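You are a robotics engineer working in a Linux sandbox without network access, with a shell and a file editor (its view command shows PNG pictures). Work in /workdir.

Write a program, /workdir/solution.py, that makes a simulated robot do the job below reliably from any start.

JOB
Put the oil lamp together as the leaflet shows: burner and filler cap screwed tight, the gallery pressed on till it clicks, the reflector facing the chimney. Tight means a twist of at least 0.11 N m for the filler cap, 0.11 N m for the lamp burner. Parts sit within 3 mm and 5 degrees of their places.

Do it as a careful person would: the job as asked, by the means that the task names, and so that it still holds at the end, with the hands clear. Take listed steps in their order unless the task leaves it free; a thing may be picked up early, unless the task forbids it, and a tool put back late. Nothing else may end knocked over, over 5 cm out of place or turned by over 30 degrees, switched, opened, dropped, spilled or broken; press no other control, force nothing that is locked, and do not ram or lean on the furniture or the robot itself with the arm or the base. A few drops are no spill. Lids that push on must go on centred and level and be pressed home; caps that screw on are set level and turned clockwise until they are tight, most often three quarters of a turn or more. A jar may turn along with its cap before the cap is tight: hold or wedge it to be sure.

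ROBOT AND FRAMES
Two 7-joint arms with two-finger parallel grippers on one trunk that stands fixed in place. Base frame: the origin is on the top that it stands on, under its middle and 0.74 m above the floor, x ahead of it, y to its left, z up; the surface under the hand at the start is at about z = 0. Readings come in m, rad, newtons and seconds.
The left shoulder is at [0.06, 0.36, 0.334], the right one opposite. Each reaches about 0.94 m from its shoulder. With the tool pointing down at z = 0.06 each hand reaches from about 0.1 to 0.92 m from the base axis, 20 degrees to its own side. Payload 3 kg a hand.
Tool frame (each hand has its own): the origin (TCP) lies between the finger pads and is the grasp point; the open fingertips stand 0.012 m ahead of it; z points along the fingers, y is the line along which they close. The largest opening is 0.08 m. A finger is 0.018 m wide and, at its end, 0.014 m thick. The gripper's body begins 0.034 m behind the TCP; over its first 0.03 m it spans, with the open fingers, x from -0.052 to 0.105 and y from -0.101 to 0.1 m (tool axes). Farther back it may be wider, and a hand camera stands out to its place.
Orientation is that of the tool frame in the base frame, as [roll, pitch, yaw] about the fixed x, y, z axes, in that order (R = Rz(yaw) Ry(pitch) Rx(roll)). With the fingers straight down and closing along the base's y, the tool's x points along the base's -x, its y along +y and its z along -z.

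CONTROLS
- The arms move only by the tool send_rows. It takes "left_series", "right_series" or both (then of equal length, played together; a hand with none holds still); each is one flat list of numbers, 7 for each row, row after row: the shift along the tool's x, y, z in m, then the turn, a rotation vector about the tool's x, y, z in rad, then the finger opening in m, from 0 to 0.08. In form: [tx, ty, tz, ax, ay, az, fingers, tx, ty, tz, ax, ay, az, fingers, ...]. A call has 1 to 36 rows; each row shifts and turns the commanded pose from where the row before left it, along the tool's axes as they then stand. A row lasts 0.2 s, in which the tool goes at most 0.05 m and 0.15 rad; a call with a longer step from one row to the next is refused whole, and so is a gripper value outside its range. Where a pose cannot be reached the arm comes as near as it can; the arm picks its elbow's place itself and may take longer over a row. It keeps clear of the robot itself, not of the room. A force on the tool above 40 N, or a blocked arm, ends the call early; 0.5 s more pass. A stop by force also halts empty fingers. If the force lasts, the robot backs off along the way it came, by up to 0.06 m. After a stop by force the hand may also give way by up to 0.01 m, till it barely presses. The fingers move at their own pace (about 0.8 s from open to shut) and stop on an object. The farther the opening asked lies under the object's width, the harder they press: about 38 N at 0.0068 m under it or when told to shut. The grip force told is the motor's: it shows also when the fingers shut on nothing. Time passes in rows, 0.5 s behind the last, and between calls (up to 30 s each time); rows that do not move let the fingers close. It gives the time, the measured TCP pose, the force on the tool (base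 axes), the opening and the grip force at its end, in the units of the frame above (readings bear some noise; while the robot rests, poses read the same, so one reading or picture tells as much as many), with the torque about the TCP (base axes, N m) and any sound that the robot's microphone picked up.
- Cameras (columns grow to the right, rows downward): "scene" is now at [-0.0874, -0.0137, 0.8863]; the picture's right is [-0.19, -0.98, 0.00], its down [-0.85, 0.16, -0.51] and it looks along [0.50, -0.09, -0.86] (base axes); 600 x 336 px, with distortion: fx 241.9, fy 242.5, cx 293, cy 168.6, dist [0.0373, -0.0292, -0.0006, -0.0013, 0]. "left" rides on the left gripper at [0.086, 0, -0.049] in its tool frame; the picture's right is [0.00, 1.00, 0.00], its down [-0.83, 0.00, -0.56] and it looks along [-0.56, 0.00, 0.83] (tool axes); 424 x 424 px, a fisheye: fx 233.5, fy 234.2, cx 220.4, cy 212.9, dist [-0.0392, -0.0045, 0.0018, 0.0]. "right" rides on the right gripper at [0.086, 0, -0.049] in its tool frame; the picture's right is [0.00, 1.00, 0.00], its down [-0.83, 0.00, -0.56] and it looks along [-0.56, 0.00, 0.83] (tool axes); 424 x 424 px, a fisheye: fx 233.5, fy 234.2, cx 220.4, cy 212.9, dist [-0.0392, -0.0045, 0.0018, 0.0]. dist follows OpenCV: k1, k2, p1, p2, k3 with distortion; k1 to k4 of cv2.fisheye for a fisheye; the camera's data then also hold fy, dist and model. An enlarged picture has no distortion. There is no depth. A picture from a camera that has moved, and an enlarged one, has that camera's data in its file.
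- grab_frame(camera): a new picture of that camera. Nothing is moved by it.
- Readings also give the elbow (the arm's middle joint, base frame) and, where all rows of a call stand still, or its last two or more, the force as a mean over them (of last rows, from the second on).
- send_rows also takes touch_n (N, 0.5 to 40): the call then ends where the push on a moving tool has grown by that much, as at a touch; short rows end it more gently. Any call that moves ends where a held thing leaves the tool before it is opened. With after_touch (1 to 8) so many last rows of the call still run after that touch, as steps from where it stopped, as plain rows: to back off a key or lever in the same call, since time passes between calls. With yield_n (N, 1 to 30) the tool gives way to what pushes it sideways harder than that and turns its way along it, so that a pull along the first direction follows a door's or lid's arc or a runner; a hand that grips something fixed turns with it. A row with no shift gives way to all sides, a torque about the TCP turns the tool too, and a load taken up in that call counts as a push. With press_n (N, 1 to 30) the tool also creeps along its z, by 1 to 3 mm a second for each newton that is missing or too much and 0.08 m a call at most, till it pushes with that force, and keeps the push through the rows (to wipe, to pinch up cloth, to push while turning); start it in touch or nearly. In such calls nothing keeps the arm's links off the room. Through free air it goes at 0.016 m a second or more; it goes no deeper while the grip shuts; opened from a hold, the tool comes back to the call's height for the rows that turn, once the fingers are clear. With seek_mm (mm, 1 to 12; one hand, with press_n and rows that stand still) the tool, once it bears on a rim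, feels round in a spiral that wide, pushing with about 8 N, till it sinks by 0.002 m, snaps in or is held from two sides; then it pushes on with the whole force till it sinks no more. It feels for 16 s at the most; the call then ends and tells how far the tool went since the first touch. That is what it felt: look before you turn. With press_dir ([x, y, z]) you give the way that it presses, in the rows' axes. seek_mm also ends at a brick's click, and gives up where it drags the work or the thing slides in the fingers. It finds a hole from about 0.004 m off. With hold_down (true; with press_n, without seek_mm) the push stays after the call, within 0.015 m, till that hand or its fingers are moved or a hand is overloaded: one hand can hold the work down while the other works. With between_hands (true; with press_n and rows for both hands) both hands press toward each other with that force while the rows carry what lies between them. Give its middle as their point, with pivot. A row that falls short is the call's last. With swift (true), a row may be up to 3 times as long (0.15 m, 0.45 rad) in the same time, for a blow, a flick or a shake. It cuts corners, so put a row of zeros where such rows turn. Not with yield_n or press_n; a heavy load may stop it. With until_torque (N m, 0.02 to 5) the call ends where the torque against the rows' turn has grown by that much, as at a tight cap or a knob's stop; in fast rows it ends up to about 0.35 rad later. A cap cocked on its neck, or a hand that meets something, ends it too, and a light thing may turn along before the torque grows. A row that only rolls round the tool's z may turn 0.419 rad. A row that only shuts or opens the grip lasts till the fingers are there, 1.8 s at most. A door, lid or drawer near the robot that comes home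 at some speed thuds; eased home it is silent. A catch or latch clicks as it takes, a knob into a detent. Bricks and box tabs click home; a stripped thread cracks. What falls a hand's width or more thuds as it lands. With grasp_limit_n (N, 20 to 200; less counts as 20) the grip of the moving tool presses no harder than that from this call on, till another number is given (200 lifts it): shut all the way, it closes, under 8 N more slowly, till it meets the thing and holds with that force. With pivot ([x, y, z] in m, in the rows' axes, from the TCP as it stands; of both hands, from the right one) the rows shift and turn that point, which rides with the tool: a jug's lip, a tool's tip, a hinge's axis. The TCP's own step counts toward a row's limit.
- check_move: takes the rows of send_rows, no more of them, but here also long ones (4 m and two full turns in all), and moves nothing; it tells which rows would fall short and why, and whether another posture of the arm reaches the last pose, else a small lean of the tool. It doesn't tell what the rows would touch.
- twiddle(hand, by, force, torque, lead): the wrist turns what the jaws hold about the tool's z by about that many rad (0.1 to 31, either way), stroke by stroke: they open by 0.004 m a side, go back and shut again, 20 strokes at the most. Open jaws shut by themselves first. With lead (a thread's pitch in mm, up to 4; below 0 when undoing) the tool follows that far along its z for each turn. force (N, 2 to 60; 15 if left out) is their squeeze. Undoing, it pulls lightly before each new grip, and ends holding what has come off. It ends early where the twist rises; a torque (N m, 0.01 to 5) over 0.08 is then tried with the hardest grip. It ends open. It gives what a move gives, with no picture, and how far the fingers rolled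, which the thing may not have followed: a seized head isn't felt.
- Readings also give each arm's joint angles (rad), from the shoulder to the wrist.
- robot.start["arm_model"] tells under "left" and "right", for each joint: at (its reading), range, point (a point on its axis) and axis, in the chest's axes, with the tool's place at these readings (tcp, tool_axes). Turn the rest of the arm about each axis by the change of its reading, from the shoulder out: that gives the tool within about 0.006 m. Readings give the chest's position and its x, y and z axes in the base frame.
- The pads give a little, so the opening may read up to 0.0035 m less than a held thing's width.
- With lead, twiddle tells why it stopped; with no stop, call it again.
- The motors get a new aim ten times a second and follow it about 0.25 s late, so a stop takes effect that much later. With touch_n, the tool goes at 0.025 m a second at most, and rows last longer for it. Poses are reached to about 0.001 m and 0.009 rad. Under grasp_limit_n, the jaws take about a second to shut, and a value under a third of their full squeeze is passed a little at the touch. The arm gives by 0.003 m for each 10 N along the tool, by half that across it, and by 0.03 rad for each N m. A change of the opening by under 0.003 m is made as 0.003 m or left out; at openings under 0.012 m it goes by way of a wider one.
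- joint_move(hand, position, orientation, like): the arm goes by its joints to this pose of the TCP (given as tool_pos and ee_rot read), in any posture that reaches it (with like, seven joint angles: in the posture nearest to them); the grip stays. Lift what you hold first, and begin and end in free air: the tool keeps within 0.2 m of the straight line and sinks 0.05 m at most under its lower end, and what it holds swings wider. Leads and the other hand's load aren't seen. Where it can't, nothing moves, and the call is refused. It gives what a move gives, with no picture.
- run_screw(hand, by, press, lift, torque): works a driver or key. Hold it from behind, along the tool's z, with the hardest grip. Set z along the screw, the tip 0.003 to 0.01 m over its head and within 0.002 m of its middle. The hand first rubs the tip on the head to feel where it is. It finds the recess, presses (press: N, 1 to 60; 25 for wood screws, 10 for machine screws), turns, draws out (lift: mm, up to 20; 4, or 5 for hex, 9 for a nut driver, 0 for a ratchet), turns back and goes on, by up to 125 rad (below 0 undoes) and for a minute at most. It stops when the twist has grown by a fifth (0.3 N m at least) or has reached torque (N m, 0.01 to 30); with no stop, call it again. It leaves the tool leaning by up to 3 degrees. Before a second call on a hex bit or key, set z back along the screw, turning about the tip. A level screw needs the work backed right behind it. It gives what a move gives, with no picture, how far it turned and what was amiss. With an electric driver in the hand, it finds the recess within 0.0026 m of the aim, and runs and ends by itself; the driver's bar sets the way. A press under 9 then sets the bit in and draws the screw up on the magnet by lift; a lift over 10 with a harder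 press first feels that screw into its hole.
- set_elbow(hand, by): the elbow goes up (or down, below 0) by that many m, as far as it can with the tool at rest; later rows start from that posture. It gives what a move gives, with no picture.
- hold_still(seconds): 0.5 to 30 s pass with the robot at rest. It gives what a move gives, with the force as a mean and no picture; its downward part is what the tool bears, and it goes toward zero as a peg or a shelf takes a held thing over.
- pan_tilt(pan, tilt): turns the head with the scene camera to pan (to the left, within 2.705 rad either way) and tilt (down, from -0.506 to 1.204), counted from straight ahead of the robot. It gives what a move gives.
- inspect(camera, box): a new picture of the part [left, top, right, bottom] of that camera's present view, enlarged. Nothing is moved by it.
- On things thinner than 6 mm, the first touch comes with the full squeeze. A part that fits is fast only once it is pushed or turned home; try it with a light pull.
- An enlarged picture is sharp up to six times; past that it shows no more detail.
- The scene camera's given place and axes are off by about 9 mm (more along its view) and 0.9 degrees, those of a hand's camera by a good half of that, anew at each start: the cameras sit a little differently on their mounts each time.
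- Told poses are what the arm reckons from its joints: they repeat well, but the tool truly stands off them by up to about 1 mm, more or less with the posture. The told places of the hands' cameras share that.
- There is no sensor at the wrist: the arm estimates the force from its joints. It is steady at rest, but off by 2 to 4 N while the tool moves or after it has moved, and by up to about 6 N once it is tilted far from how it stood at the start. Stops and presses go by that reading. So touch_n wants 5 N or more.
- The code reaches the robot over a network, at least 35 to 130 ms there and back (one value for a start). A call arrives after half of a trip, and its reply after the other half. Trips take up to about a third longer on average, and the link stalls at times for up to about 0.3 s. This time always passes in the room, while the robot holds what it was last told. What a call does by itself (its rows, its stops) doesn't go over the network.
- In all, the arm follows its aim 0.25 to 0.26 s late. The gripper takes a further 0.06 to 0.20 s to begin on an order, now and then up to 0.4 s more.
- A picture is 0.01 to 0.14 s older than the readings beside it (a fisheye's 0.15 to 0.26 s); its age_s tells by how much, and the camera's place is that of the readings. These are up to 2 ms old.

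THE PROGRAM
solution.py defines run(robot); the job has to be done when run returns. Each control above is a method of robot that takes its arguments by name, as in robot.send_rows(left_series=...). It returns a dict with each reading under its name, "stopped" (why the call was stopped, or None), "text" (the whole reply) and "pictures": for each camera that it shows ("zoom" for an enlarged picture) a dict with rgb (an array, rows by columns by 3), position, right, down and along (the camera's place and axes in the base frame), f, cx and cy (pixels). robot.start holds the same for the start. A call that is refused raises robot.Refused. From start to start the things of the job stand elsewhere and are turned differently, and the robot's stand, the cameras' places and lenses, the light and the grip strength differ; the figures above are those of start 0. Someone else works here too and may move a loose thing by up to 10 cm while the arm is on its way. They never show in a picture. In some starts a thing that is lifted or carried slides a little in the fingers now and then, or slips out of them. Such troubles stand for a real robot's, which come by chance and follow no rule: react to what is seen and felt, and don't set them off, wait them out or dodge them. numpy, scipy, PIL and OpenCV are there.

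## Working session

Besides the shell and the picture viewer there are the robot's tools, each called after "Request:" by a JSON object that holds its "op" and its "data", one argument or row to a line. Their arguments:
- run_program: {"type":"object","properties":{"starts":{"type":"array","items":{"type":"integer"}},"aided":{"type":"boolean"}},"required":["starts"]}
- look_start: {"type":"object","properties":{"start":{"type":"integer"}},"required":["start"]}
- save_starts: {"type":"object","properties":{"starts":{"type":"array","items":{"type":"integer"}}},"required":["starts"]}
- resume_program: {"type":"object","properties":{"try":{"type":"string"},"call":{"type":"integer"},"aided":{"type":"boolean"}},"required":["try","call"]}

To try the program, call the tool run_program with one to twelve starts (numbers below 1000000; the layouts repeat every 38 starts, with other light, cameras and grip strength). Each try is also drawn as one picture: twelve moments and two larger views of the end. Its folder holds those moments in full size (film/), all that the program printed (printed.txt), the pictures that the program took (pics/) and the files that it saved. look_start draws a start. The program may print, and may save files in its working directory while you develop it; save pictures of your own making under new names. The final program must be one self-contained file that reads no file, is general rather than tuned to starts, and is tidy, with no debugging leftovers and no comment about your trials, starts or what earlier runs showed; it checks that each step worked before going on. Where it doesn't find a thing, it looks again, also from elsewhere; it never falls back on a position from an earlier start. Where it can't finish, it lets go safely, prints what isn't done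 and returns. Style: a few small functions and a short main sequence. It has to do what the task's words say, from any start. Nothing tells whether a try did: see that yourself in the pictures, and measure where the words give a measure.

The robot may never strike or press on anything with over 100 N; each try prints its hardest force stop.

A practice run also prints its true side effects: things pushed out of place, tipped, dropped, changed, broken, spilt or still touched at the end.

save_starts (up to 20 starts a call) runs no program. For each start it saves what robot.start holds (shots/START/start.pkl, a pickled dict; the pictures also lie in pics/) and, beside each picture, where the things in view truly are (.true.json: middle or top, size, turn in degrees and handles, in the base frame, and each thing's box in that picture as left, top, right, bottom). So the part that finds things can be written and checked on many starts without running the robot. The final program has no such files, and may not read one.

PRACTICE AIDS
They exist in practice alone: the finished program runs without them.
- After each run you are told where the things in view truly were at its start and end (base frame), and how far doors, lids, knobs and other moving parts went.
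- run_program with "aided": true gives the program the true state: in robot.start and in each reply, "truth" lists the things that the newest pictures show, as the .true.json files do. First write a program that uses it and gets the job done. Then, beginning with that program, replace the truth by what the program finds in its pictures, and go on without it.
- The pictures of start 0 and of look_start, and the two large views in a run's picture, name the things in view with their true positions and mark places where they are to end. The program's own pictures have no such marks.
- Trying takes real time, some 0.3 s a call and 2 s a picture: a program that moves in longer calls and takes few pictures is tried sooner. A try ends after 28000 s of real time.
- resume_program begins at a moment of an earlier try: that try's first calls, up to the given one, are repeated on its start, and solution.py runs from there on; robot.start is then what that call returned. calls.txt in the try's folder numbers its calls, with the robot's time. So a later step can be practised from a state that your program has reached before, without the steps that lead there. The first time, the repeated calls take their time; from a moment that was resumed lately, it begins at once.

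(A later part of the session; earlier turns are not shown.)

```bash
cd /workdir; cat src/b_shapes.py src/d_arm.py
```

```text
# ---------------------------------------------------------------- shapes

class Solid:
    """A flat outline (counter-clockwise) that is swept into a body and stands at `place`."""

    def __init__(self, outline, colour, place=np.eye(4)):
        self.outline = np.array([*outline, outline[0]], float)
        self.colour, self.place = colour, place
        self.corner = self.outline.min(0) - 1
        self.cell = np.ptp(self.outline, axis=0).max() / 800
        cells = ((self.outline - self.corner) / self.cell).round().astype(np.int32)
        mask = cv2.fillPoly(np.zeros(cells.max(0)[::-1] + 3, np.uint8), [cells], 1)
        self.mask = cv2.erode(mask, np.ones((3, 3), np.uint8)) > 0

    @cached_property
    def skin(self):
        """Points on its surface, in the frame of the shape that it belongs to."""
        return moved(self.place, self.surface(np.clip(np.ptp(self.outline, axis=0).max() / 12, 5, 15)))

    def in_outline(self, u, v):
        rows = np.clip((v - self.corner[1]) / self.cell + 0.5, 0, self.mask.shape[0] - 1)
        columns = np.clip((u - self.corner[0]) / self.cell + 0.5, 0, self.mask.shape[1] - 1)
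        return self.mask[rows.astype(int), columns.astype(int)]


class Turned(Solid):
    """An outline (r, z) turned about z. `rims` are the circles (r, z) that show as edges."""

    def __init__(self, outline, colour, rims=(), place=np.eye(4)):
        super().__init__(outline, colour, place)
        self.rims = rims

    def contains(self, points):
        return self.in_outline(np.hypot(points[..., 0], points[..., 1]) + self.cell * 2, points[..., 2])

    @staticmethod
    def circle(radius, height, step):
        angle = np.linspace(0, 2 * np.pi, int(2 * np.pi * radius / step) + 6, endpoint=False)
        cos, sin = np.cos(angle), np.sin(angle)
        return np.c_[radius * cos, radius * sin, height + 0 * cos], np.c_[-sin, cos, 0 * cos]

    def surface(self, step):
        rings = np.vstack([self.outline, along_polyline(self.outline, step)[0]])
        return np.vstack([self.circle(r, z, step)[0] for r, z in rings])

    def edges(self, eye, step):
        """Points and directions of the rims and of the outline as seen from `eye`."""
        found = [self.circle(r, z, step) for r, z in self.rims]
        sides = np.diff(self.outline, axis=0)[:, ::-1] * (1, -1)
        for corner, *normals in zip(self.outline[1:], sides, np.roll(sides, -1, axis=0)):
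            if corner[0] > 0 and all(norm(corner - rim) > 0.5 for rim in self.rims):
                points, directions = self.circle(*corner, step)
                facing = np.c_[points[:, :2] @ eye[:2] / corner[0] - corner[0], eye[2] - points[:, 2]] @ np.transpose(normals)
                found.append((points[facing.prod(1) < 0], directions[facing.prod(1) < 0]))
        (r, z), (dr, dz) = (a.T for a in along_polyline(self.outline, step))
        cosine = (r + dr / np.maximum(dz, 1e-6) * (eye[2] - z)) / np.hypot(*eye[:2])
        grazed = (abs(cosine) < 1) & (dz > 0.1)
        r, z, dr, dz, cosine = (a[grazed] for a in (r, z, dr, dz, cosine))
        for side in (-1, 1):
            angle = np.arctan2(eye[1], eye[0]) + side * np.arccos(cosine)
            cos, sin = np.cos(angle), np.sin(angle)
            found.append((np.c_[r * cos, r * sin, z], np.c_[dr * cos, dr * sin, dz]))
        return found


class Prism(Solid):
    """An outline (x, z) drawn out along y from `front` to `back`."""

    def __init__(self, outline, front, back, colour, place=np.eye(4)):
        super().__init__(outline, colour, place)
        self.front, self.back = front, back

    def contains(self, points):
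        x, y, z = np.moveaxis(points, -1, 0)
        return self.in_outline(x, z) & (y > self.front + 0.1) & (y < self.back - 0.1)

    def surface(self, step):
        ring = np.vstack([self.outline, along_polyline(self.outline, step)[0]])
        layers = np.linspace(self.front, self.back, int((self.back - self.front) / step) + 2)
        return np.vstack([np.insert(ring, 1, y, axis=1) for y in layers])

    def edges(self, eye, step):
        ends = [np.insert(self.outline, 1, y, axis=1) for y in (self.front, self.back)]
        lines = ends + [np.array(pair) for pair in zip(ends[0][1:], ends[1][1:])]
        return [along_polyline(line, step) for line in lines]


def box(x, y, z, colour, place=np.eye(4)):
    return Prism([(x[0], z[0]), (x[1], z[0]), (x[1], z[1]), (x[0], z[1])], *y, colour, place)


class Shape:
    """A thing made of solids."""

    def __init__(self, *solids):
        self.solids = solids

    def plus(self, other, place):
        """This shape with another one fixed to it."""
        added = [copy(solid) for solid in other.solids]
        for solid in added:
            solid.skin, solid.place = moved(place, solid.skin), place @ solid.place
        return Shape(*self.solids, *added)

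    @cached_property
    def surface(self):
        return np.vstack([solid.skin for solid in self.solids])

    @cached_property
    def bounds(self):
        """Lowest and highest corner of each solid."""
        return [(solid.skin.min(0), solid.skin.max(0)) for solid in self.solids]

    @cached_property
    def middle(self):
        return (self.surface.min(0) + self.surface.max(0)) / 2

    @cached_property
    def radius(self):
        return norm(self.surface - self.middle, axis=1).max()

    def hides(self, points):
        """Which of the points lie inside opaque material."""
        inside = np.zeros(points.shape[:-1], bool)
        near = norm(points - self.middle, axis=-1) < self.radius + 1
        for solid in self.solids:
            if solid.colour != "glass":
                inside[near] |= solid.contains(moved(inv(solid.place), points[near]))
        return inside

    def edges(self, eye, step):
        found = [(moved(s.place, points), directions @ s.place[:3, :3].T) for s in self.solids
                 for points, directions in s.edges(moved(inv(s.place), eye)[0], step)]
        return [np.vstack(column) for column in zip(*found)]


NECK = pose((57.9, 0, 0))
SLOT = pose((0, 86.6, 0))
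FONT = Shape(
    Turned([(0, 0), (78, 0), (79.7, 3), (79.6, 50.2), (79, 53.6), (77.7, 55.4), (74, 56.8), (0, 62)], "red"),
    Turned([(10.3, 60), (16.45, 60), (16.45, 77.3), (10.3, 77.6)], "brass", [(16.45, 77.3), (10.3, 77.6)]),
    Turned([(4.05, 60), (5.9, 60), (5.9, 111.8), (4.05, 111.8)], "brass", [(5.65, 111.8), (4.05, 111.8)]),
    Turned([(7.8, 56), (11.4, 56), (11.4, 77.3), (7.8, 77.6)], "brass", [(11.4, 77.3), (7.8, 77.6)], NECK),
    Prism([(-16, -7.5), (16, -7.5), (16, 6.9), (12.1, 6.9), (12.1, -3.5), (-12.1, -3.5), (-12.1, 6.9), (-16, 6.9)],
          -51.6, -14, "brass", SLOT @ spin("x", -np.pi / 2)),
    box((-16, 16), (3.5, 6.9), (14, 51.6), "brass", SLOT),
    Turned([(0, 80), (1.4, 80), (1.4, 103.5), (7.4, 103.5), (7.4, 107.4), (0, 107.4)], "brass",
           [(7.4, 103.5), (7.4, 107.4)], spin("z", 3.578) @ pose((0, 0, 44)) @ spin("y", np.pi / 2)))
SIEVE = Shape(Turned(
    [(0, 0), (5.4, 0), (7.4, 3), (7.4, 13), (10.75, 13), (10.75, 22), (6.95, 22), (6.95, 13.5), (0, 13.5)],
    "steel", [(5.4, 0), (10.75, 13), (10.75, 22), (6.95, 22)]))
CAP = Shape(Turned(
    [(11.85, 0), (15.87, 0), (15.87, 23.9), (12, 25.4), (0, 26), (0, 22), (11.85, 22)],
    "brass", [(11.85, 0), (15.87, 0), (15.87, 22), (15.87, 23.9)]))
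WICK = Shape(
    Turned([(6.45, 0), (8.4, 0), (9.55, 1.5), (9.55, 67), (6.45, 67)], "brass", [(6.45, 0), (8.4, 0)]),
    Turned([(6.45, 67), (9.62, 67), (9.62, 82), (6.45, 82)], "steel", [(9.62, 66.8), (9.42, 82), (6.45, 82)]))
BURNER = Shape(Turned(
    [(17, 0), (22.85, 0), (22.85, 26), (15.9, 26), (15.9, 44), (10.35, 44), (10.35, 16), (17, 16)],
    "brass", [(17, 0), (22.85, 0), (22.85, 16), (22.8, 26), (15.9, 26), (15.85, 44), (10.35, 44)]))
SPREADER = Shape(Turned(
    [(0, 0), (2.1, 0), (3.55, 2), (3.55, 14), (9, 14), (9, 27), (6.5, 28), (0, 28)],
    "brass", [(2.1, 0), (9, 14), (9, 27)]))
GALLERY = Shape(Turned(
    [(16.4, 0), (29.07, 0), (29.07, 14.4), (27, 14.4), (25, 10), (25, 5), (16.4, 5)],
    "steel", [(16.4, 0), (29.07, 0), (29.07, 5), (29.07, 14.4), (16.4, 5)]))
CHIMNEY = Shape(Turned(
    [(0, 0), (24.5, 0), (24.5, 24), (34.4, 55), (34.4, 68.5), (21, 118), (21, 150), (0, 150)],
    "glass", [(24.5, 0), (21, 150), (18.85, 150)]))
DISC = pose((0, -4.6, 135))
REFLECTOR = Shape(
    Prism([(-8, 0), (8, 0), (11, 4.5), (11, 152), (-11, 152), (-11, 4.5)], -2.5, 2.5, "brass"),
    Prism([(50 * np.cos(a), 50 * np.sin(a)) for a in np.arange(16) * np.pi / 8], -2.1, 2.1, "mirror", DISC))
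BLOCK = Shape(box((-45, 45), (-35, 35), (0, 36), "wood"))
RACK = Shape(box((-95, 95), (-30, 30), (0, 16), "wood"))
POST = Shape(box((-65, 72), (-28, 28), (0, 97), "robot"))
LEAFLET = Shape(Prism([(-96, 0), (96, 0), (57, 265)], -210, 210, "paper"))


# ---------------------------------------------------------------- the arms' geometry

SHOULDER = np.array([60.0, -360.0, 334.0])
LIMITS = np.array([(-2.86, 2.86), (-1.72, 1.72), (-2.86, 2.86), (0.11, 3.03), (-2.86, 2.86), (-0.57, 3.12),
                   (-3.64, 2.07)])
EASY = np.array([0.4, 0.2, 0, 2.0, 0, 0.9, -0.6])
DOWN = spin("y", np.pi)
CAMERA = pose((86, 0, -48.7)) @ spin("y", -0.5974) @ spin("z", np.pi / 2)


def mirrored(frame, side):
    """The left arm (side 1) is the right one (side -1) in a mirror."""
    mirror = np.diag([1, -side, 1, 1])
    return mirror @ frame @ mirror


def link_frames(joints, side):
    """Frames of the upper arm, the forearm, the wrist and the tool."""
    q = np.moveaxis(joints, -1, 0)
    upper = pose(SHOULDER) @ spin("z", q[0]) @ spin("y", q[1]) @ spin("z", q[2])
    fore = upper @ pose((82.5, 0, 316)) @ spin("y", q[3])
    wrist = fore @ pose((-82.5, 0, 384)) @ spin("z", q[4]) @ spin("y", q[5])
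    tool = wrist @ pose((-88, 0, 207)) @ spin("z", q[6])
    return mirrored(np.stack([upper, fore, wrist, tool]), side)


def postures(tool, side):
    """Joint angles that put the tool at this pose, for a range of angles of the last joint."""
    tool = mirrored(tool, side)
    x, y, _ = moved(inv(tool), SHOULDER)[0]
    q7 = (np.linspace(0, 2 * np.pi, 200, endpoint=False) - np.arctan2(y, x) + 4) % (2 * np.pi) - 4
    q7, branch = (a.ravel() for a in np.meshgrid(q7, (-1, 1)))
    wrist = tool @ spin("z", -q7) @ pose((88, 0, -207))
    reach = wrist[:, :3, 3] - SHOULDER
    upper, fore = np.hypot(82.5, 316), np.hypot(82.5, 384)
    with np.errstate(invalid="ignore"):
        bend = np.arccos(((reach ** 2).sum(1) - upper ** 2 - fore ** 2) / (2 * upper * fore))
        q4 = bend + np.arctan2(82.5, 316) + np.arctan2(82.5, 384)
        a, b = 82.5 * np.cos(q4) - 316 * np.sin(q4) - 82.5, 82.5 * np.sin(q4) + 316 * np.cos(q4) + 384
        x, y, z = np.einsum("nji,nj->in", wrist[:, :3, :3], reach)
        q5 = np.arctan2(-y / a, branch * np.sqrt(1 - (y / a) ** 2))
    q6 = (np.arctan2(a * np.cos(q5), b) - np.arctan2(x, z) + 1) % (2 * np.pi) - 1
    q4, q5, q6, q7, wrist = (v[np.isfinite(q6)] for v in (q4, q5, q6, q7, wrist))
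    ball = wrist @ spin("y", -q6) @ spin("z", -q5) @ spin("y", -q4)
    found = np.vstack([np.c_[np.arctan2(s * ball[:, 1, 2], s * ball[:, 0, 2]), s * np.arccos(ball[:, 2, 2].clip(-1, 1)),
                             np.arctan2(s * ball[:, 2, 1], -s * ball[:, 2, 0]), q4, q5, q6, q7] for s in (-1, 1)])
    return found[((found > LIMITS[:, 0]) & (found < LIMITS[:, 1])).all(1)]


def strain(joints):
    """How awkward a posture is: twisted, or near the joints' limits."""
    room = np.minimum(joints - LIMITS[:, 0], LIMITS[:, 1] - joints)
    return (joints - EASY) ** 2 @ (0.05, 0.02, 0.3, 0.02, 0.3, 0.02, 0.03) + (3 * np.exp(-room / 0.1)).sum(-1)


def nearest_posture(tool, side, like=None):
    """The easiest posture for this pose, near `like` if that is given; None if out of reach."""
    found = postures(tool, side)
    if len(found):
        return found[np.argmin(strain(found) + (0 if like is None else 3 * ((found - like) ** 2).sum(1)))]


# ---------------------------------------------------------------- keeping clear

UPPER, FORE, WRIST, TOOL = range(4)
PALM = (TOOL, (-32, -101, -105), (32, 101, -34), 0)
ARM_BOXES = [
    (UPPER, (0, 0, 230), (82, 0, 316), 70), (FORE, (0, -35, 0), (0, 35, 0), 70), (FORE, (-82, 0, 60), (-82, 0, 384), 62),
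    (WRIST, (0, -65, 0), (0, 65, 0), 58), (WRIST, (-88, 0, -35), (-88, 0, 60), 52),
    PALM, (TOOL, (-54, -20, -100), (112, 20, -39), 0)]


def finger_boxes(narrow, wide):
    """Rounded boxes (link, low corner, high corner, radius) that hold the fingers between two openings."""
    return [(TOOL, (-x, min(ys), z[0]), (x, max(ys), z[1]), 0)
            for x, thick, z in ((9, 15, (-8, 12)), (11, 27, (-34, -8))) for sign in (-1, 1)
            for ys in [(sign * narrow / 2, sign * (wide / 2 + thick))]]


def balls(points, radius=0):
    return np.c_[points, np.full(len(points), radius)]


def rod(a, b, radius):
    return balls(np.linspace(a, b, int(norm(np.subtract(a, b)) / 25) + 2), radius)


FIXTURES = np.vstack([
    rod((-65, 0, 0), (23, 0, 0), 46), rod((-65, 0, 55), (23, 0, 55), 46), rod((-10, 0, 90), (-90, 0, 900), 32),
    *[rod((60, y, 0), (60, y, 334), 72) for y in (-360, 360)], *[rod((-60, y, 0), (50, y, 0), 100) for y in (-360, 360)]])


def arm_balls(joints, side):
    frames = link_frames(joints, side)
    hand = [(TOOL, (0, -70, -60), (0, 70, -60), 55), (TOOL, (-20, 0, -70), (85, 0, -70), 45),
            (TOOL, (0, -40, -15), (0, 40, -15), 32), (UPPER, (0, 0, 0), (0, 0, 230), 65)]
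    shoulder = mirrored(pose(SHOULDER) @ spin("z", joints[0]), side)
    return np.vstack([rod(*moved(frames[link], np.array([a, b])), r) for link, a, b, r in ARM_BOXES[:5] + hand]
                     + [rod(*moved(shoulder, np.array([(0, 0, z), (0, y, 0)])), 58) for y in (-75, 75) for z in (-130, 130)]
                     + [rod(shoulder[:3, 3] * (1, 1, 0), shoulder[:3, 3], 65)])


def gap(frames, boxes, obstacles):
    """Least distance of the boxes from the obstacles (x, y, z, radius), the table and the walls, per posture."""
    gaps = np.full(frames.shape[1], 50.0)
    for link, low, high, radius in boxes:
        frame = frames[link] if np.isscalar(link) else frames[TOOL] @ link
        middle, half = np.add(high, low) / 2, np.subtract(high, low) / 2
        centres, axes = moved(frame, middle[None])[:, 0], frame[:, :3, :3]
        (x, y, z), (dx, dy, dz) = centres.T, (abs(axes) @ half + radius).T
        gaps = np.min([gaps, z - dz, 745 - x - dx, 775 - abs(y) - dy], axis=0)
        posture, near = np.nonzero(cdist(centres, obstacles[:, :3]) < obstacles[:, 3] + norm(half) + radius + 50)
        local = np.einsum("ni,nij->nj", obstacles[near, :3] - centres[posture], axes[posture])
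        np.minimum.at(gaps, posture, norm(np.maximum(abs(local) - half, 0), axis=1) - obstacles[near, 3] - radius)
    return gaps
```

```bash
cd /workdir; cat src/c_fit.py; cat dev/wrap_real.py; cat dev/x5.py
```

```text
# ---------------------------------------------------------------- fitting shapes to pictures

def camera_pose(picture):
    axes = np.c_[picture["right"], picture["down"], picture["along"]]
    return pose(1000 * np.array(picture["position"]), Rotation.from_matrix(axes).as_rotvec())


def view_of(picture, correction=np.eye(4), screens=()):
    centre = np.array([picture["cx"], picture["cy"]])
    return View(picture["rgb"], picture["f"], centre, camera_pose(picture) @ correction, screens)


class View:
    """A picture without distortion. `screens` are the (shape, pose) pairs that may hide things in it."""

    def __init__(self, rgb, focal, centre, place, screens=()):
        self.rgb, self.focal, self.centre, self.pose, self.screens = rgb, focal, centre, place, list(screens)
        self.size = np.array(rgb.shape[1::-1])

    @property
    def eye(self):
        return self.pose[:3, 3]

    def reduced(self, scale):
        """The same view with fewer pixels."""
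        if scale >= 1:
            return self
        rgb = cv2.resize(self.rgb, None, fx=scale, fy=scale, interpolation=cv2.INTER_AREA)
        return View(rgb, self.focal * scale, (self.centre + 0.5) * scale - 0.5, self.pose, self.screens)

    def around(self, pixels, margin):
        """The part of the view that holds these pixels, or lies nearest to them."""
        low = (pixels.min(0) - margin).clip(0, self.size - margin).astype(int)
        high = (pixels.max(0) + margin).clip(margin).astype(int)
        return View(self.rgb[low[1]:high[1], low[0]:high[0]], self.focal, self.centre - low, self.pose, self.screens)

    def project(self, points):
        local = (points - self.eye) @ self.pose[:3, :3]
        return self.centre + self.focal * local[..., :2] / np.maximum(local[..., 2:], 1)

    def covers(self, pixels):
        return ((pixels > 3) & (pixels < self.size - 4)).all(-1)

    def on_level(self, pixel, height):
        """The point at that height that shows at this pixel."""
        ray = self.pose[:3, :3] @ np.r_[(pixel - self.centre) / self.focal, 1]
        return self.eye + ray * (height - self.eye[2]) / ray[2]

    def pixel_size(self, points):
        return np.median((points - self.eye) @ self.pose[:3, 2]) / self.focal

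    def sees(self, points, shape, place):
        """Which of these points of a placed shape are in the picture and not hidden."""
        rays = self.eye - points
        length = norm(rays, axis=1, keepdims=True)
        steps = 0.5 + np.linspace(0, 1, 100) ** 2 * np.minimum(length - 25, 280)
        samples = points[:, None] + steps[..., None] * (rays / length)[:, None]
        seen = self.covers(self.project(points))
        for screen, where in [(shape, place)] + [s for s in self.screens if s[0] is not shape]:
            seen[seen] = ~screen.hides(moved(inv(where), samples[seen])).any(1)
        return seen

    def edges(self, shape, place, spacing=4):
        """The visible edge points of a placed shape (in its own frame) and their normals in the picture."""
        step = spacing * self.pixel_size(moved(place, shape.middle))
        points, directions = shape.edges(moved(inv(place), self.eye)[0], step)
        seen = self.sees(moved(place, points), shape, place)
        points, directions = points[seen], directions[seen]
        tangents = self.project(moved(place, points + 0.1 * directions)) - self.project(moved(place, points))
        return points, tangents[:, ::-1] * (1, -1) / (norm(tangents, axis=1, keepdims=True) + 1e-9)

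    @cached_property
    def strengths(self):
        """Edge strength for each of 12 directions of the normal."""
        smooth = cv2.GaussianBlur(np.sqrt(self.rgb.astype(np.float32) + 4), (0, 0), 1.0)
        gx, gy = (cv2.Sobel(smooth, cv2.CV_32F, *order) / 8 for order in ((1, 0), (0, 1)))
        xx, xy, yy = (gx * gx).sum(2), (gx * gy).sum(2), (gy * gy).sum(2)
        across = np.sqrt(np.abs([xx * c * c + 2 * xy * c * s + yy * s * s for c, s in
                                 ((np.cos(a), np.sin(a)) for a in np.arange(12) * np.pi / 12)], dtype=np.float32))
        return np.maximum(across - np.roll(across, 6, axis=0), 0)

    @cached_property
    def support(self):
        """From 0 to 1: how well an edge is borne out at or next to each pixel."""
        return np.array([cv2.GaussianBlur(s * s / (s * s + 0.12 ** 2), (0, 0), 1.0) for s in self.strengths])

    @staticmethod
    def direction_index(normals):
        return np.round(np.arctan2(normals[:, 1], normals[:, 0]) * 12 / np.pi).astype(int) % 12

    def score(self, points, normals, places):
        """Mean support of the edges, for each of a stack of poses."""
        pixels = self.project(moved(places, points))
        u, v = np.moveaxis(np.clip(pixels + 0.5, 0, self.size - 1).astype(int), -1, 0)
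        return (self.support[self.direction_index(normals), v, u] * self.covers(pixels)).sum(-1) / max(len(points), 20)

    def match(self, shape, place, reach):
        """Pair the shape's edge points with the picture's nearest strong edges."""
        points, normals = self.edges(shape, place)
        unit = max(0.6, 0.15 / self.pixel_size(moved(place, shape.middle)))
        offsets = np.linspace(-reach, reach, 61) * unit
        probes = self.project(moved(place, points))[:, None] + offsets[:, None] * normals[:, None]
        layers = np.broadcast_to(self.direction_index(normals)[:, None], probes.shape[:2])
        profile = map_coordinates(self.strengths, [layers, probes[..., 1], probes[..., 0]], order=1)
        profile = gaussian_filter1d(profile, 15 / (reach * unit), axis=1, mode="nearest")
        peaks = (profile[:, 1:-1] > profile[:, :-2]) & (profile[:, 1:-1] >= profile[:, 2:])
        merit = peaks * profile[:, 1:-1] * np.exp(-(offsets[1:-1] / (reach * unit)) ** 2)
        best, strength = merit.argmax(1) + 1, merit.max(1, initial=0)
        weights = strength ** 2 / (strength ** 2 + 0.1 ** 2) / unit
        return points, probes[np.arange(len(points)), best], normals * weights[:, None]

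    def misfit(self, matches, place):
        points, pixels, normals = matches
        return ((self.project(moved(place, points)) - pixels) * normals).sum(1)


def robust_solve(misfits, spread, change, rounds=3):
    """Least squares that discounts stray edges; `spread` is each unknown's expected size."""
    steps = np.diag(spread)[spread > 0]
    for _ in range(rounds):
        misfit = misfits(change)
        slopes = np.array([misfits(change + 1e-3 * step) - misfit for step in steps]) * 1e3
        weighted = slopes * 0.1 / (1 + misfit ** 2)
        pull = weighted @ misfit + change[spread > 0] / spread[spread > 0]
        change = change - np.linalg.solve(weighted @ slopes.T + np.eye(len(steps)), pull) @ steps
    return change


def search(view, shape, guess, span, pivot=None, tries=15000):
    """The best-supported pose on ever finer grids that reach `span` (shift, turn) around the guess."""
    pivot, span = guess if pivot is None else pivot, np.array(span, float)
    while True:
        points, normals = view.edges(shape, guess, 8)
        if len(points) < 10:
            return guess
        pixels = view.project(moved(nudged(guess, pivot, 1e-3 * np.eye(7, 6)), points))
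        reach = 1000 * span * norm(pixels[:6] - pixels[6], axis=2).mean(1)
        step = max(2.0, (np.prod(2 * reach[reach > 0]) / tries) ** (1 / (reach > 0).sum()))
        counts = np.ceil(reach / step).astype(int)
        places = nudged(guess, pivot, np.array(list(product(*map(np.linspace, -span, span, 2 * counts + 1)))))
        coarse = view.reduced(2 / step)
        scores = np.concatenate([coarse.score(points, normals, part) for part in np.array_split(places, 10)])
        best = places[scores.argmax()]
        if step == 2:
            return best
        guess, pivot, span = best, best @ inv(guess) @ pivot, span * np.minimum(1.5 / np.maximum(counts, 1), 0.7)


def refine(views, shape, guess, spread, pivot=None, start=None):
    """The pose near the guess whose edges lie best on the pictures' edges."""
    pivot = guess if pivot is None else pivot
    offset = np.eye(4) if start is None else inv(pivot) @ start @ inv(guess) @ pivot
    change, spread = np.r_[offset[:3, 3], rotation_vector(offset)], np.array(spread, float)
    for reach in (6, 4, 3, 2.5):
        matches = [view.match(shape, nudged(guess, pivot, change), reach) for view in views]

        def misfits(x):
            place = nudged(guess, pivot, x)
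            return np.concatenate([view.misfit(m, place) for view, m in zip(views, matches)])
        change = robust_solve(misfits, spread, change)
    return nudged(guess, pivot, change)


def agreement(view, shape, place):
    """From 0 to 1: how well the picture bears out a placed shape. Glass shows fainter edges."""
    return float(view.score(*view.edges(shape, place), place)) * (1.25 if shape is CHIMNEY else 1)


def evidence(view, shape, place):
    """How much edge a placed shape explains, less what it claims in vain. Edges that fall together count once."""
    points, normals = view.edges(shape, place)
    _, single = np.unique(view.project(moved(place, points)) // 6, axis=0, return_index=True)
    return (view.score(points[single], normals[single], place) - 0.4) * len(single)


def triangulate(views, shape, places):
    """The pose that suits all views, from the poses that fit each view alone."""
    matches = [view.match(shape, place, 2.5) for view, place in zip(views, places)]
    pivot, spread = pose(moved(places[0], shape.middle)[0]), np.array([10, 10, 10, 0.2, 0.2, 0.2])

    def misfits(x):
        return np.concatenate([view.misfit(m, nudged(places[0], pivot, x)) for view, m in zip(views, matches)])
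    start = nudged(places[0], pivot, robust_solve(misfits, spread, np.zeros(6), 20))
    return refine(views, shape, start, spread / 4, pose(moved(start, shape.middle)[0]))


def calibrate(views, shape, places):
    """The camera's offset from its told place, and the shape's pose, from views around it.

    `places` are the poses that fit each view alone."""
    spread, change = np.array([6, 6, 6, 0.015, 0.015, 0.015, 15, 15, 0.3, 0, 0, 0.1]), np.zeros(12)
    anchor, told = pose((*places[0][:2, 3], 0), (0, 0, heading(places[0]))), [view.pose for view in views]

    def misfits(x):
        for view, camera in zip(views, told):
            view.pose = camera @ pose(x[:3], x[3:6])
        return np.concatenate([view.misfit(m, anchor @ pose(x[6:9], x[9:])) for view, m in zip(views, matches)])
    for rounds in (12, 4, 4):
        matches = [view.match(shape, place, 2.5) for view, place in zip(views, places)]
        change = robust_solve(misfits, spread, change, rounds)
        misfits(change)
        places = [anchor @ pose(change[6:9], change[9:])] * len(views)
    return pose(change[:3], change[3:6]), places[0]


import sys; sys.path.insert(0,'/workdir/dev')
import aided
def run(robot): aided.main(robot,aided=False)
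"""practice only: how exactly can the reflector's tip be placed"""
import sys; sys.path.insert(0,'/workdir/dev')
import aided; from aided import *
def body(robot):
    cell=Cell(robot); part=PARTS[-1]
    for a in cell.arms: a.rise_to(400,step=40)
    locate(cell,FONT,REFLECTOR)
    g=part.grips(); part.grips=lambda:[x for x in g if x[1][2,0]<0]
    for s in (CHIMNEY,): cell.places.pop(s,0) if 0 else 0
    way=choose_grip(cell,part); calibrate_on_font(cell,way.arm); arm=way.arm; cell.arms=cell.arms
    other=cell.other(arm); other.failures.append(np.zeros(7)); other.doubt=lambda j:np.full(np.shape(j)[:-1],7.)[()]
    arm=pick(cell,part); way=likeliest(ways_to_seat(cell,arm,part,inv(arm.grip))); cell.go(arm,way.hover); measure_held(cell,arm)
    seat=cell.seat(part); err=lambda p:(inv(p)@arm.tool@arm.grip)[:3,3]
    rng=np.random.default_rng(0)
    for k in range(4):
        off=(seat@pose((rng.uniform(-6,6),16,0)))
        arm.glide(raised(off,38)@inv(arm.grip)@pose((0,0,-8))); v=measure_mouth(cell,arm,part); log(v,'tip',REFLECTOR,arm.tool@arm.grip); measure_held(cell,arm,v)
        goal=raised(cell.seat(part),60)
        for i in range(4):
            arm.glide(goal@inv(arm.grip)); before=err(goal) if 0 else 0
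            arm.look(goal[:3,3],40); print('  aim',k,i,err(goal),rotation_vector(inv(goal)@arm.tool@arm.grip)*1e3)
        for i in range(3):
            arm.glide(raised(arm.tool,-6),step=3,touch_n=8); arm.look(goal[:3,3],40); print('  sink',err(goal))
    insert(cell,arm,part)
def run(robot): aided.main(robot,body,aided=False)
```

```bash
cd /workdir; cp -r src src_v5; ls runs | tail -8; grep -h -E "aim|sink|over|  in |seek|down" runs/034_*/out.txt | head -120
```

```text
033_start221
033_start222
033_start223
033_start224
033_start225
033_start226
034_start224
034_start226
  aim 0 0 [-0.66 -0.06 -0.71] [-2.61 -1.1  -2.42]
  aim 0 1 [-0.06  1.05  0.65] [ 5.42  2.75 -2.17]
  aim 0 2 [-0.35 -0.3   0.28] [-2.8  -0.28  6.7 ]
  aim 0 3 [ 0.17 -0.69 -1.08] [-2.72  0.2  -2.31]
  sink [ 0.34 -0.93 -6.52]
  sink [  0.43  -0.75 -12.48]
  sink [ -0.5   -1.06 -18.92]
  aim 1 0 [-0.27 -0.72 -0.5 ] [-1.69  2.78  3.17]
  aim 1 1 [0.86 0.11 0.81] [ 2.17 -4.34 -4.83]
  aim 1 2 [-0.68 -0.44  0.42] [-1.81  4.27  3.71]
  aim 1 3 [0.77 1.03 0.21] [ 2.16 -2.8  -4.97]
  sink [ 0.94  1.11 -5.9 ]
  sink [  0.08   0.64 -11.96]
  sink [ -0.01   0.8  -18.46]
  aim 2 0 [-0.59 -0.31 -0.76] [-2.19  5.92  4.37]
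  aim 2 1 [0.3  0.03 0.11] [ 1.98 -0.96 -4.18]
  aim 2 2 [ 0.63 -0.05 -0.14] [-4.15 -2.44  2.32]
  aim 2 3 [-0.38 -0.56  0.64] [-4.07 -2.2   2.02]
  sink [-0.89  0.6  -6.  ]
  sink [ -0.97   0.77 -11.79]
  sink [ -0.82   0.78 -17.57]
  aim 3 0 [-0.33  0.76 -0.98] [ 3.22  3.2  -0.33]
  aim 3 1 [ 0.15 -0.12  0.18] [-4.44  0.07 -0.16]
  aim 3 2 [-0.81 -0.49  0.36] [-4.47  0.19 -0.28]
  aim 3 3 [ 0.97  0.73 -0.24] [ 7.44 -3.35 -0.39]
  sink [ 1.12  0.9  -5.93]
  sink [  0.68   0.76 -11.67]
  sink [  0.74   0.61 -17.2 ]
  over [-0.91  0.85 37.76]
  in 173 [-0.64  0.99 35.02] [2.  0.5 1.5] True
  seek 174 [ 0.15 -0.38  0.67] [ 1.9 -1.  -0.3] it sank and bears ag
  down [ 0.53 -0.32  0.46]
  aim 0 0 [-1.22  0.31 -0.09] [0.3  1.96 1.02]
  aim 0 1 [-0.02  0.01 -0.24] [0.52 1.55 1.14]
  aim 0 2 [ 1.14 -0.54 -0.59] [-2.35 -6.14  1.03]
  aim 0 3 [-0.33 -0.17  0.09] [0.01 2.88 0.83]
  sink [-0.86  0.15 -5.29]
  sink [ -0.72   0.77 -11.93]
  sink [ -0.78   0.53 -17.93]
  aim 1 0 [-0.27  0.45 -0.05] [ 1.25  4.89 -1.78]
  aim 1 1 [ 0.29  0.17 -0.23] [-1.3  -2.63 -1.52]
  aim 1 2 [ 0.27 -0.24 -0.03] [-1.3  -2.63 -1.52]
  aim 1 3 [-1.01 -0.02  0.29] [ 1.04  6.13 -1.67]
  sink [-0.68  0.05 -5.83]
  sink [ -0.52  -0.06 -11.7 ]
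  sink [ -0.66   0.01 -18.16]
  aim 2 0 [-0.83 -1.01 -0.05] [-1.74 -0.85 -4.68]
  aim 2 1 [ 0.66  1.08 -0.41] [ 6.51 -2.48  4.28]
  aim 2 2 [ 0.07 -0.19  0.34] [-1.71  0.82  4.  ]
  aim 2 3 [-0.37 -0.33  0.09] [-1.95  1.18 -4.67]
  sink [-0.22 -0.28 -5.87]
  sink [ -0.28  -0.22 -11.73]
  sink [ -0.    -0.02 -18.44]
  aim 3 0 [-0.06 -0.49 -0.16] [-3.62  1.7   0.98]
  aim 3 1 [-0.06 -0.49 -0.16] [-3.57  1.7   0.98]
  aim 3 2 [-0.34  0.73  0.05] [ 4.71 -0.54  0.66]
  aim 3 3 [-0.24  0.7   0.06] [ 4.7  -0.58  0.66]
  sink [ 0.09  0.85 -5.66]
  sink [ -0.07   0.68 -12.16]
  sink [  0.22   0.55 -18.06]
  over [-0.42 -0.38 37.92]
  in 175 [-0.42 -0.38  2.  ] [2.5 0.2 0.8] False
  down [-0.71 -0.12  2.21]
```

```bash
cd /workdir; cat dev/aided.py; cat dev/stress.py; cat dev/sub.py; cat dev/build.py; cat dev/t7.py
```

```text
"""dev wrapper: logging + truth survey"""
import re,sys,pickle,traceback,time; sys.path.insert(0,'/workdir/dev')
import numpy as np
import lamp as L
from lamp import *
np.set_printoptions(precision=2,suppress=True,linewidth=200)
NAMES={'filler sieve':SIEVE,'filler cap':CAP,'round wick':WICK,'lamp burner':BURNER,'flame spreader':SPREADER,'chimney gallery':GALLERY,'glass chimney':CHIMNEY,'lamp reflector':REFLECTOR,'oil lamp font':FONT,'slotted block':BLOCK,'lamp parts rack':RACK,'lamp leaflet':LEAFLET,'post':POST}
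KEY={v:k for k,v in NAMES.items()}
LOG=[]; STATE={}; TIMES={}
def six(T): return np.r_[T[:3,3],rotation_vector(T)*1e3]
def log(view,tag,shape=None,place=None):
    c=STATE.get('cell')
    LOG.append(dict(rgb=view.rgb,focal=view.focal,centre=view.centre,told=view.pose,view=view if tag=='cal' else None,pose=view.pose,tag=tag,shape=KEY.get(shape,'lamp'),place=place,
        fitted=[p.name for p in c.fitted] if c else [],font=c.places.get(FONT) if c else None,screens=[(KEY[s],p) for s,p in view.screens if s in KEY],
        arms=[(a.tool,a.width,a.joints,a.correction) for a in c.arms] if c else None,n=STATE.get('n')))
def sounds(r): return [k if v is None or v=='' else (k,str(v)[:200].split('; the commanded')[0]) for k,v in r.items() if 'joints allow' not in k and not k.startswith(('left_','right_','chest','head')) and k not in('clock','stopped','text','pictures','truth')]
def places(T):
    W={}
    for n,sh in NAMES.items():
        if n not in T or sh is POST: continue
        t=T[n]; g=pose([*np.array(t['centre'][:2])*1e3,t['foot_top_z'][0]*1e3],[0,0,np.radians(t['yaw'])])
        if sh is FONT: g=g@pose([10.6,-7.3,0])
        if sh is REFLECTOR: g=g@pose([0,2.2,0])
        if sh is LEAFLET: g=g@spin('z',np.pi/2)
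        W[sh]=g
    return W
def truth_survey(cell):
    import truth; T=truth.truth(STATE['start']%38) if 'truth' not in cell.robot.start else {t['name']:t for t in cell.robot.start['truth']}
    for a in cell.arms: a.swing(nearest_posture(pose((500,180*a.side,420))@DOWN,a.side))
    cell.robot.pan_tilt(pan=0,tilt=1.15); cell.robot.hold_still(seconds=.6)
    r=cell.robot.grab_frame(camera='scene'); P=r['pictures']['scene']; T.update({t['name']:t for t in r.get('truth',[])}); v=view_of(P); log(v,'scene')
    if STATE.get('tiles',True):
      for x,y in product((150,450),(400,130,-130,-400)):
        u=v.project(np.array([x,y,0.])); w=P['f']*.27; h=w*.56
        r=cell.robot.inspect(camera='scene',box=[int(u[0]-w),int(u[1]-h),int(u[0]+w),int(u[1]+h)]); T.update({t['name']:t for t in r.get('truth',[])})
        log(view_of(r['pictures']['zoom']),'tile')
    STATE['truth']=T; cell.places=places(T)
CHECK={}
def checkpoint(c,extra=None):
    for e in LOG:
        if e['view'] is not None: e['pose']=e['view'].pose; e['view']=None
    CHECK[STATE['n']]=dict(places={KEY[s]:p for s,p in c.places.items()},fitted=[p.name for p in c.fitted],extra=extra,
        errors=c.errors,arms=[dict(correction=a.correction,bias=a.bias.copy(),looks=a.looks,grip=a.grip,origin=a.origin,opening=a.opening,held=a.held and a.held.name) for a in c.arms])
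    pickle.dump(CHECK,open('check.pkl','wb')); print('  @',STATE['n'])
def restore_from(robot,run,n):
    k=pickle.load(open(f'/workdir/runs/{run}/check.pkl','rb'))[n]; P={p.name:p for p in PARTS}
    robot.start={**robot.start,'pictures':pickle.load(open('/workdir/shots/0/start.pkl','rb'))['pictures']}; STATE['n']=n
    c=Cell(robot); c.errors=k.get('errors',[]); c.places={NAMES[s]:p for s,p in k['places'].items()}; c.places[POST]=np.eye(4); c.fitted=[P[x] for x in k['fitted']]
    for a,d in zip(c.arms,k['arms']): a.__dict__.update(d); a.held=P.get(d['held']); a.read(robot.start)
    return c,k['extra']
def true(shape):
    t=STATE.get('now',{}).get(KEY[shape]); return '' if t is None else f"T{(np.array([*t['centre'],t['foot_top_z'][0]])*1e3).round().tolist()}"
def note(arm,r):
    STATE['clock']=r['clock']
    if r.get('heard') or (r.get('stopped') and 'as was asked' not in r['stopped'] and 'amount asked' not in r['stopped'] and 'it sank' not in r['stopped']): print('  !',STATE.get('n'),r['clock'],r.get('heard'),str(r.get('stopped'))[:70],arm.joints,arm.told,arm.force)
    if arm.held is not None and arm.opening==0 and arm.width<arm.held.width-4 and not STATE.get('lost'): STATE['lost']=True; print('  ! LOST',STATE.get('n'),r['clock'],arm.width,arm.tool[:3,3])
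def refind(cell):
    for a in cell.arms:
        if a.held is not None and a.width<a.held.width-4: a.held=None; a.set_fingers(80); STATE['lost']=False
    want=[s for s in [FONT]+[p.shape for p in PARTS if p not in cell.fitted and all(a.held is not p for a in cell.arms)] if s not in cell.places]
    if want:
        for a in cell.arms: cell.park(a)
        r=cell.robot.grab_frame(camera='scene'); log(view_of(r['pictures']['scene']),'scene'); W=places({t['name']:t for t in r['truth']})
        for t in r['truth']:
            if NAMES.get(t['name']) in want: print('  refind',{k:v for k,v in t.items() if k!='box'}); cell.places[NAMES[t['name']]]=W[NAMES[t['name']]]
def found_hook(view,sh,p,merit,free):
    if free and (merit<1.5 and sh not in HOLDERS or STATE['n']>60): print('  found',KEY[sh],p[:3,3],round(p[2,2],2),round(merit,2))
L.found_hook=found_hook; L.KEY=KEY
L.true,L.note,L.refind=true,note,refind
L.six,L.log,L.sounds,L.checkpoint,L.STATE=six,log,sounds,checkpoint,STATE
class Counter:
    def __init__(s,r): s._r=r; s.start=r.start; s.Refused=r.Refused; STATE['n']=0
    def __getattr__(s,k):
        f=getattr(s._r,k)
        def g(**a):
            STATE['n']+=1; t=time.time()
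            try:
                r=f(**a)
                for t_ in r.get('truth',[]) if k in('inspect','grab_frame') else []:
                    o=STATE.setdefault('now',{}).get(t_['name']); STATE['now'][t_['name']]=t_
                    if o and norm(np.subtract(o['centre'],t_['centre']))>.004 and abs(o['centre'][2]-t_['centre'][2])<.003 and t_['foot_top_z'][0]<.01: print('  ! MOVED',STATE['n'],t_['name'],o['centre'],t_['centre'],o['yaw'],t_['yaw'])
                return r
            finally: TIMES.setdefault(k,[]).append(time.time()-t)
        return g
_init=Cell.__init__
def init(self,robot): _init(self,robot); STATE['cell']=self
Cell.__init__=init
def main(robot,fn=None,aided=True):
    if aided: L.survey=truth_survey
    t=time.time(); out=sys.stdout; sys.stdout=open('out.txt','w',buffering=1)
    try: (fn or L.run)(Counter(robot))
    except Exception: traceback.print_exc(file=sys.stdout)
    for e in LOG:
        v=e.pop('view')
        if v is not None: e['pose']=v.pose
    pickle.dump((LOG,STATE.get('truth')),open('log.pkl','wb')); sys.stdout=out; print(''.join(l[:110].rstrip()+'\n' for l in open('out.txt') if re.match(r'  ! LOST|(?!.*DROP)[\w .]+: ',l))[-500:],end=''); print('real',round(time.time()-t),'cpu',round(time.process_time()),'calls',STATE['n'])
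"""practice only: let parts fall after the lift, to exercise the recovery"""
import sys; sys.path.insert(0,'/workdir/dev')
import aided; from aided import *
def body(robot):
    rng=np.random.default_rng(int(abs(robot.start['left_tool_pos'][1])*1e6+abs(robot.start['right_tool_pos'][0])*1e5))
    drop={p.name for p in PARTS if rng.random()<(.75 if p.shape in (SIEVE,CAP,BURNER,SPREADER) else .5)}; real=L.grasp
    def grasp(cell,part,way,grip):
        real(cell,part,way,grip); a=way.arm
        if part.name in drop:
            drop.remove(part.name); small=part.shape in (SIEVE,CAP,BURNER,SPREADER)
            a.glide(raised(a.tool,-15))
            if small:
                for _ in range(10):
                    g=a.tool@spin('y',rng.uniform(-.6,.6)); q=nearest_posture(g,a.side,a.joints)
                    if q is not None and abs(q-a.joints).max()<.9 and gap(link_frames(q[None],a.side),a.boxes(),cell.obstacles(a))[0]>4: a.glide(g); break
            T=a.tool@a.grip; a.lost[part.shape]=raised(T,-T[2,3]); a.let_go(); a.read(robot.hold_still(seconds=1.5)); raise Trouble('DROP')
    L.grasp=grasp; cell=Cell(robot); done=[]
    for a in cell.arms: a.rise_to(400,step=40)
    for a in cell.arms: persist('cam',calibrate_on_font,cell,a)
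    with suppress(Trouble): locate(cell,*[p.shape for p in PARTS])
    checkpoint(cell)
    for p in PARTS:
        if p.shape in (GALLERY,CHIMNEY) and PARTS[3] not in cell.fitted or p.shape is CHIMNEY and PARTS[5] not in cell.fitted: continue
        for k in range(6):
            try: assemble(cell,p); break
            except (Trouble,robot.Refused) as t:
                print(f'{p.name}: {t}')
                if 'nowhere' in str(t): break
        if p not in cell.fitted:
            print('FAILED: '+p.name)
            for a in cell.arms:
                if a.held:
                    with suppress(Trouble): put_back(cell,a)
                    a.held=None
    for a in cell.arms:
        with suppress(Trouble): cell.park(a)
def run(robot): aided.main(robot,body,aided=False)
def sub(p,*pairs):
    p='/workdir/'+p; s=open(p).read()
    for a,b in pairs:
        assert a in s,(p,a); s=s.replace(a,b)
    open(p,'w').write(s)
def between(p,a,b,new):
    p='/workdir/'+p; s=open(p).read(); i=s.index(a); j=s.index(b,i) if b else len(s); open(p,'w').write(s[:i]+new+s[j:])
import glob,sys,ast,re
src=''.join(open(f).read() for f in sorted(glob.glob('/workdir/src/*.py')))
src=re.sub(r'\n*(\n# -{20,})',r'\n\n\1',src).rstrip()+'\n'
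open('/workdir/dev/lamp.py','w').write(src)
final=''.join(l for l in src.splitlines(True) if not l.rstrip().endswith('# DBG'))
open('/workdir/dev/final.py','w').write(final)
tree=ast.parse(final); used=[n.id for n in ast.walk(tree) if isinstance(n,ast.Name) and isinstance(n.ctx,ast.Load)]+[n.attr for n in ast.walk(tree) if isinstance(n,ast.Attribute) and isinstance(n.ctx,ast.Load)]
defs=[n.name for n in ast.walk(tree) if isinstance(n,(ast.FunctionDef,ast.ClassDef))]+[a.asname or a.name for n in ast.walk(tree) if isinstance(n,(ast.Import,ast.ImportFrom)) for a in n.names]+[n.id for n in ast.walk(tree) if isinstance(n,ast.Name) and isinstance(n.ctx,ast.Store)]+[n.attr for n in ast.walk(tree) if isinstance(n,ast.Attribute) and isinstance(n.ctx,ast.Store)]
import builtins
args=[a.arg for n in ast.walk(tree) if isinstance(n,ast.arguments) for a in n.args+[x for x in (n.vararg,n.kwarg) if x]]+[n.name for n in ast.walk(tree) if isinstance(n,ast.ExceptHandler)]
print('unused',sorted(set(defs)-set(used)-{'run','__init__','_'}),'undefined',sorted({n.id for n in ast.walk(tree) if isinstance(n,ast.Name)}-set(defs)-set(args)-set(dir(builtins))),'lines',final.count('\n'),'long',[i+1 for i,l in enumerate(final.splitlines()) if len(l)>125])
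"""offline planner check"""
import aided,truth,sys,time,pickle
from aided import *
class R:
    class Refused(Exception): pass
for s in eval(sys.argv[1]):
    r=R(); r.start=pickle.load(open(f'/workdir/shots/{s}/start.pkl','rb')); c=Cell(r); W=places(truth.truth(s)); t=time.time()
    for sh,p in W.items(): c.sighted(sh,p)
    c.measured(FONT,W[FONT]); out=[]
    for p in PARTS:
        if p.shape in c.places:
            try:
                w,puts=next(grip_options(c,p)); a=w.arm; put=puts[0]; out.append(f"{a.name[0]}{np.arccos(min(1,-w.tool[2,2])):.1f}{'s'*int(w.lift[:2].any())}/{w.cost:.1f}/{put.cost:.1f}"); a.tool=put.tool
            except StopIteration: out.append('FAIL '+p.name)
        c.places.pop(p.shape,0); c.sightings.pop(p.shape,0); c.fitted.append(p)
        if p.fastening=='screw':
            try: w,arc=choose_arc(c,p); out.append(f"[{w.arm.name[0]}{arc:.1f}]")
            except Trouble: out.append('FAILARC')
    print(s,*out,round(time.time()-t),flush=True)
```

```bash
cd /workdir/dev; cat sh.py; grep -n -A14 "^wick" ../runs/033_start224/out.txt | head -70; python3 sh.py 2 1 033_start224:79,100,101,102
```

```text
"""python3 sh.py cols scale run:idx,idx run:idx ... (suffix r = raw)"""
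from show import *
import glob
cols,sc=int(sys.argv[1]),float(sys.argv[2]); ims=[];labs=[]
for a in sys.argv[3:]:
    r,idx=a.split(':'); d=sorted(glob.glob(f'/workdir/runs/*{r}'))[-1]; LOG,T=load(d)
    for i in idx.split(','):
        e=LOG[int(i.rstrip('r'))]; raw=i.endswith('r') or e['place'] is None
        sh=None if raw else shape_of(e)
        ims.append(overlay(view_at(e),[] if raw else [(sh,e['place'])],sc)); labs.append(f"{r} {i} {e['tag']}")
mont(ims,cols=cols,labels=labs)
94:wick right cost 0.44 tilt 0.0 0.0 22 19 [ 0.  0. 82.] [ 1.05  0.7   0.14  1.49 -0.12  0.96 -2.14] 395.6
95-  loose [  346.98   301.09     3.97     4.35    -4.74 -1998.28] [-4.92  3.98] 0.81 T[346.0, 301.0, 45.0, 4.0]
96-  grip 19.2
97:wick: DROP
98-  locate ['round wick'] [346.98 301.09   0.  ] 416.2
99-  ! MOVED 268 round wick [0.346, 0.301, 0.045] [0.342, 0.311, 0.045] -115.0 -122.0
100-  locate ['round wick'] None 430.8
101-  found round wick [326.82 294.61   9.55] 0.0 1.14
102-  examine [0.24, 0.45, 0.3] [-0.91  0.42  0.  ] [348.74 315.66   9.63] T[342.0, 311.0, 45.0, 2.0]
103-  locate ['lamp parts rack', 'round wick'] [130.   0.   0.] 463.1
104-  locate ['lamp parts rack', 'round wick'] [330.   0.   0.] 499.7
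105-  found lamp parts rack [318.51 237.5   -0.01] 1.0 1.46
106-  locate ['round wick'] [530.   0.   0.] 503.3
107-  locate ['round wick'] [130. 240.   0.] 507.7
108-  locate ['round wick'] [330. 240.   0.] 513.5
109-  found round wick [348.97 300.06   3.99] 1.0 0.5
110:wick right cost 0.31 tilt 0.0 0.0 22 19 [ 0.  0. 82.] [ 1.04  0.72  0.15  1.46 -0.12  0.97 -2.27] 523.4
111-  loose [  341.05   322.01     3.99    -2.79     3.38 -2006.36] [-16.56 -16.44] 0.33 T[342.0, 311.0, 45.0, 2.0]
112:wick: it is not as it was seen
113-  locate ['lamp parts rack', 'round wick'] [348.97 300.06   0.  ] 532.6
114-  found lamp parts rack [317.16 238.67  -0.08] 1.0 1.73
115-  locate ['round wick'] None 548.9
116-  found round wick [326.83 294.62   9.55] 0.0 1.13
117-  examine [0.23, 0.45, 0.25] [-0.91  0.42  0.  ] [348.72 316.14   9.6 ] T[342.0, 311.0, 45.0, 2.0]
118-  locate ['lamp parts rack', 'round wick'] [130.   0.   0.] 584.3
119-  locate ['lamp parts rack', 'round wick'] [330.   0.   0.] 620.5
120-  found lamp parts rack [318.09 237.71  -0.01] 1.0 1.45
121-  locate ['round wick'] [530.   0.   0.] 623.4
122-  locate ['round wick'] [130. 240.   0.] 627.9
123-  locate ['round wick'] [330. 240.   0.] 633.0
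124-  found round wick [348.   300.22   3.99] 1.0 0.47
125:wick right cost 0.33 tilt 0.0 0.0 22 19 [ 0.  0. 82.] [ 1.04  0.72  0.15  1.46 -0.12  0.97 -2.27] 642.8
126-  loose [  341.51   322.59     4.       5.39     2.21 -2007.08] [-17.53 -15.33] 0.33 T[342.0, 311.0, 45.0, 2.0]
127:wick: it is not as it was seen
128-  locate ['lamp parts rack', 'round wick'] [348.   300.22   0.  ] 653.0
129-  found lamp parts rack [317.24 238.98  -0.07] 1.0 1.73
130-  locate ['round wick'] None 668.7
131-  found round wick [326.91 294.55   9.55] 0.0 1.13
132-  examine [0.4, 0.26, 0.43] [-0.91  0.42  0.  ] [363.96 312.65   9.59] T[342.0, 311.0, 45.0, 2.0]
133-  locate ['lamp parts rack', 'round wick'] [130.   0.   0.] 703.1
134-  found lamp parts rack [-105.68 -121.6     0.01] 1.0 0.85
135-  locate ['lamp parts rack', 'round wick'] [330.   0.   0.] 739.8
136-  found lamp parts rack [318.25 237.9   -0.  ] 1.0 1.45
137-  locate ['round wick'] [530.   0.   0.] 743.8
138-  locate ['round wick'] [130. 240.   0.] 748.5
139-  locate ['round wick'] [330. 240.   0.] 753.6
140-  found round wick [348.36 300.39   3.99] 1.0 0.5
141:wick right cost 0.33 tilt 0.0 0.0 22 19 [ 0.  0. 82.] [ 1.04  0.72  0.15  1.46 -0.12  0.97 -2.27] 763.4
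142-  loose [  341.09   321.6      4.      -8.58    -3.05 -2006.81] [-16.15 -15.55] 0.33 T[342.0, 311.0, 45.0, 2.0]
143:wick: it is not as it was seen
144-  locate ['lamp parts rack', 'round wick'] [348.36 300.39   0.  ] 773.2
145-  found lamp parts rack [317.1  238.93  -0.08] 1.0 1.73
146-  locate ['round wick'] None 789.0
147-  found round wick [326.96 294.48   9.55] 0.0 1.14
148-  examine [0.34, 0.44, 0.26] [-0.91  0.42  0.  ] [343.37 322.19   9.63] T[342.0, 311.0, 45.0, 2.0]
149-  locate ['lamp parts rack', 'round wick'] [130.   0.   0.] 822.7
150-  locate ['lamp parts rack', 'round wick'] [330.   0.   0.] 858.3
151-  found lamp parts rack [318.58 237.5   -0.01] 1.0 1.45
152-  locate ['round wick'] [530.   0.   0.] 861.9
153-  locate ['round wick'] [130. 240.   0.] 866.3
154-  locate ['round wick'] [330. 240.   0.] 872.1
155-  found round wick [348.86 300.13   3.99] 1.0 0.5
156:wick right cost 0.32 tilt 0.0 0.0 22 19 [ 0.  0. 82.] [ 1.04  0.72  0.15  1.46 -0.12  0.97 -2.27] 882.0
157-  loose [  341.22   322.42     4.      -0.56     3.85 -2006.4 ] [-16.99 -16.34] 0.35 T[342.0, 311.0, 45.0, 2.0]
158:wick: it is not as it was seen
159-  locate ['lamp parts rack', 'round wick'] [348.86 300.13   0.  ] 891.8
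160-  found lamp parts rack [317.11 238.71  -0.08] 1.0 1.73
161-  locate ['round wick'] None 907.5
162-  found round wick [326.9  294.56   9.55] 0.0 1.13
163-  examine [0.46, 0.26, 0.44] [-0.91  0.42  0.  ] [363.95 312.72   9.59] T[342.0, 311.0, 45.0, 2.0]
```

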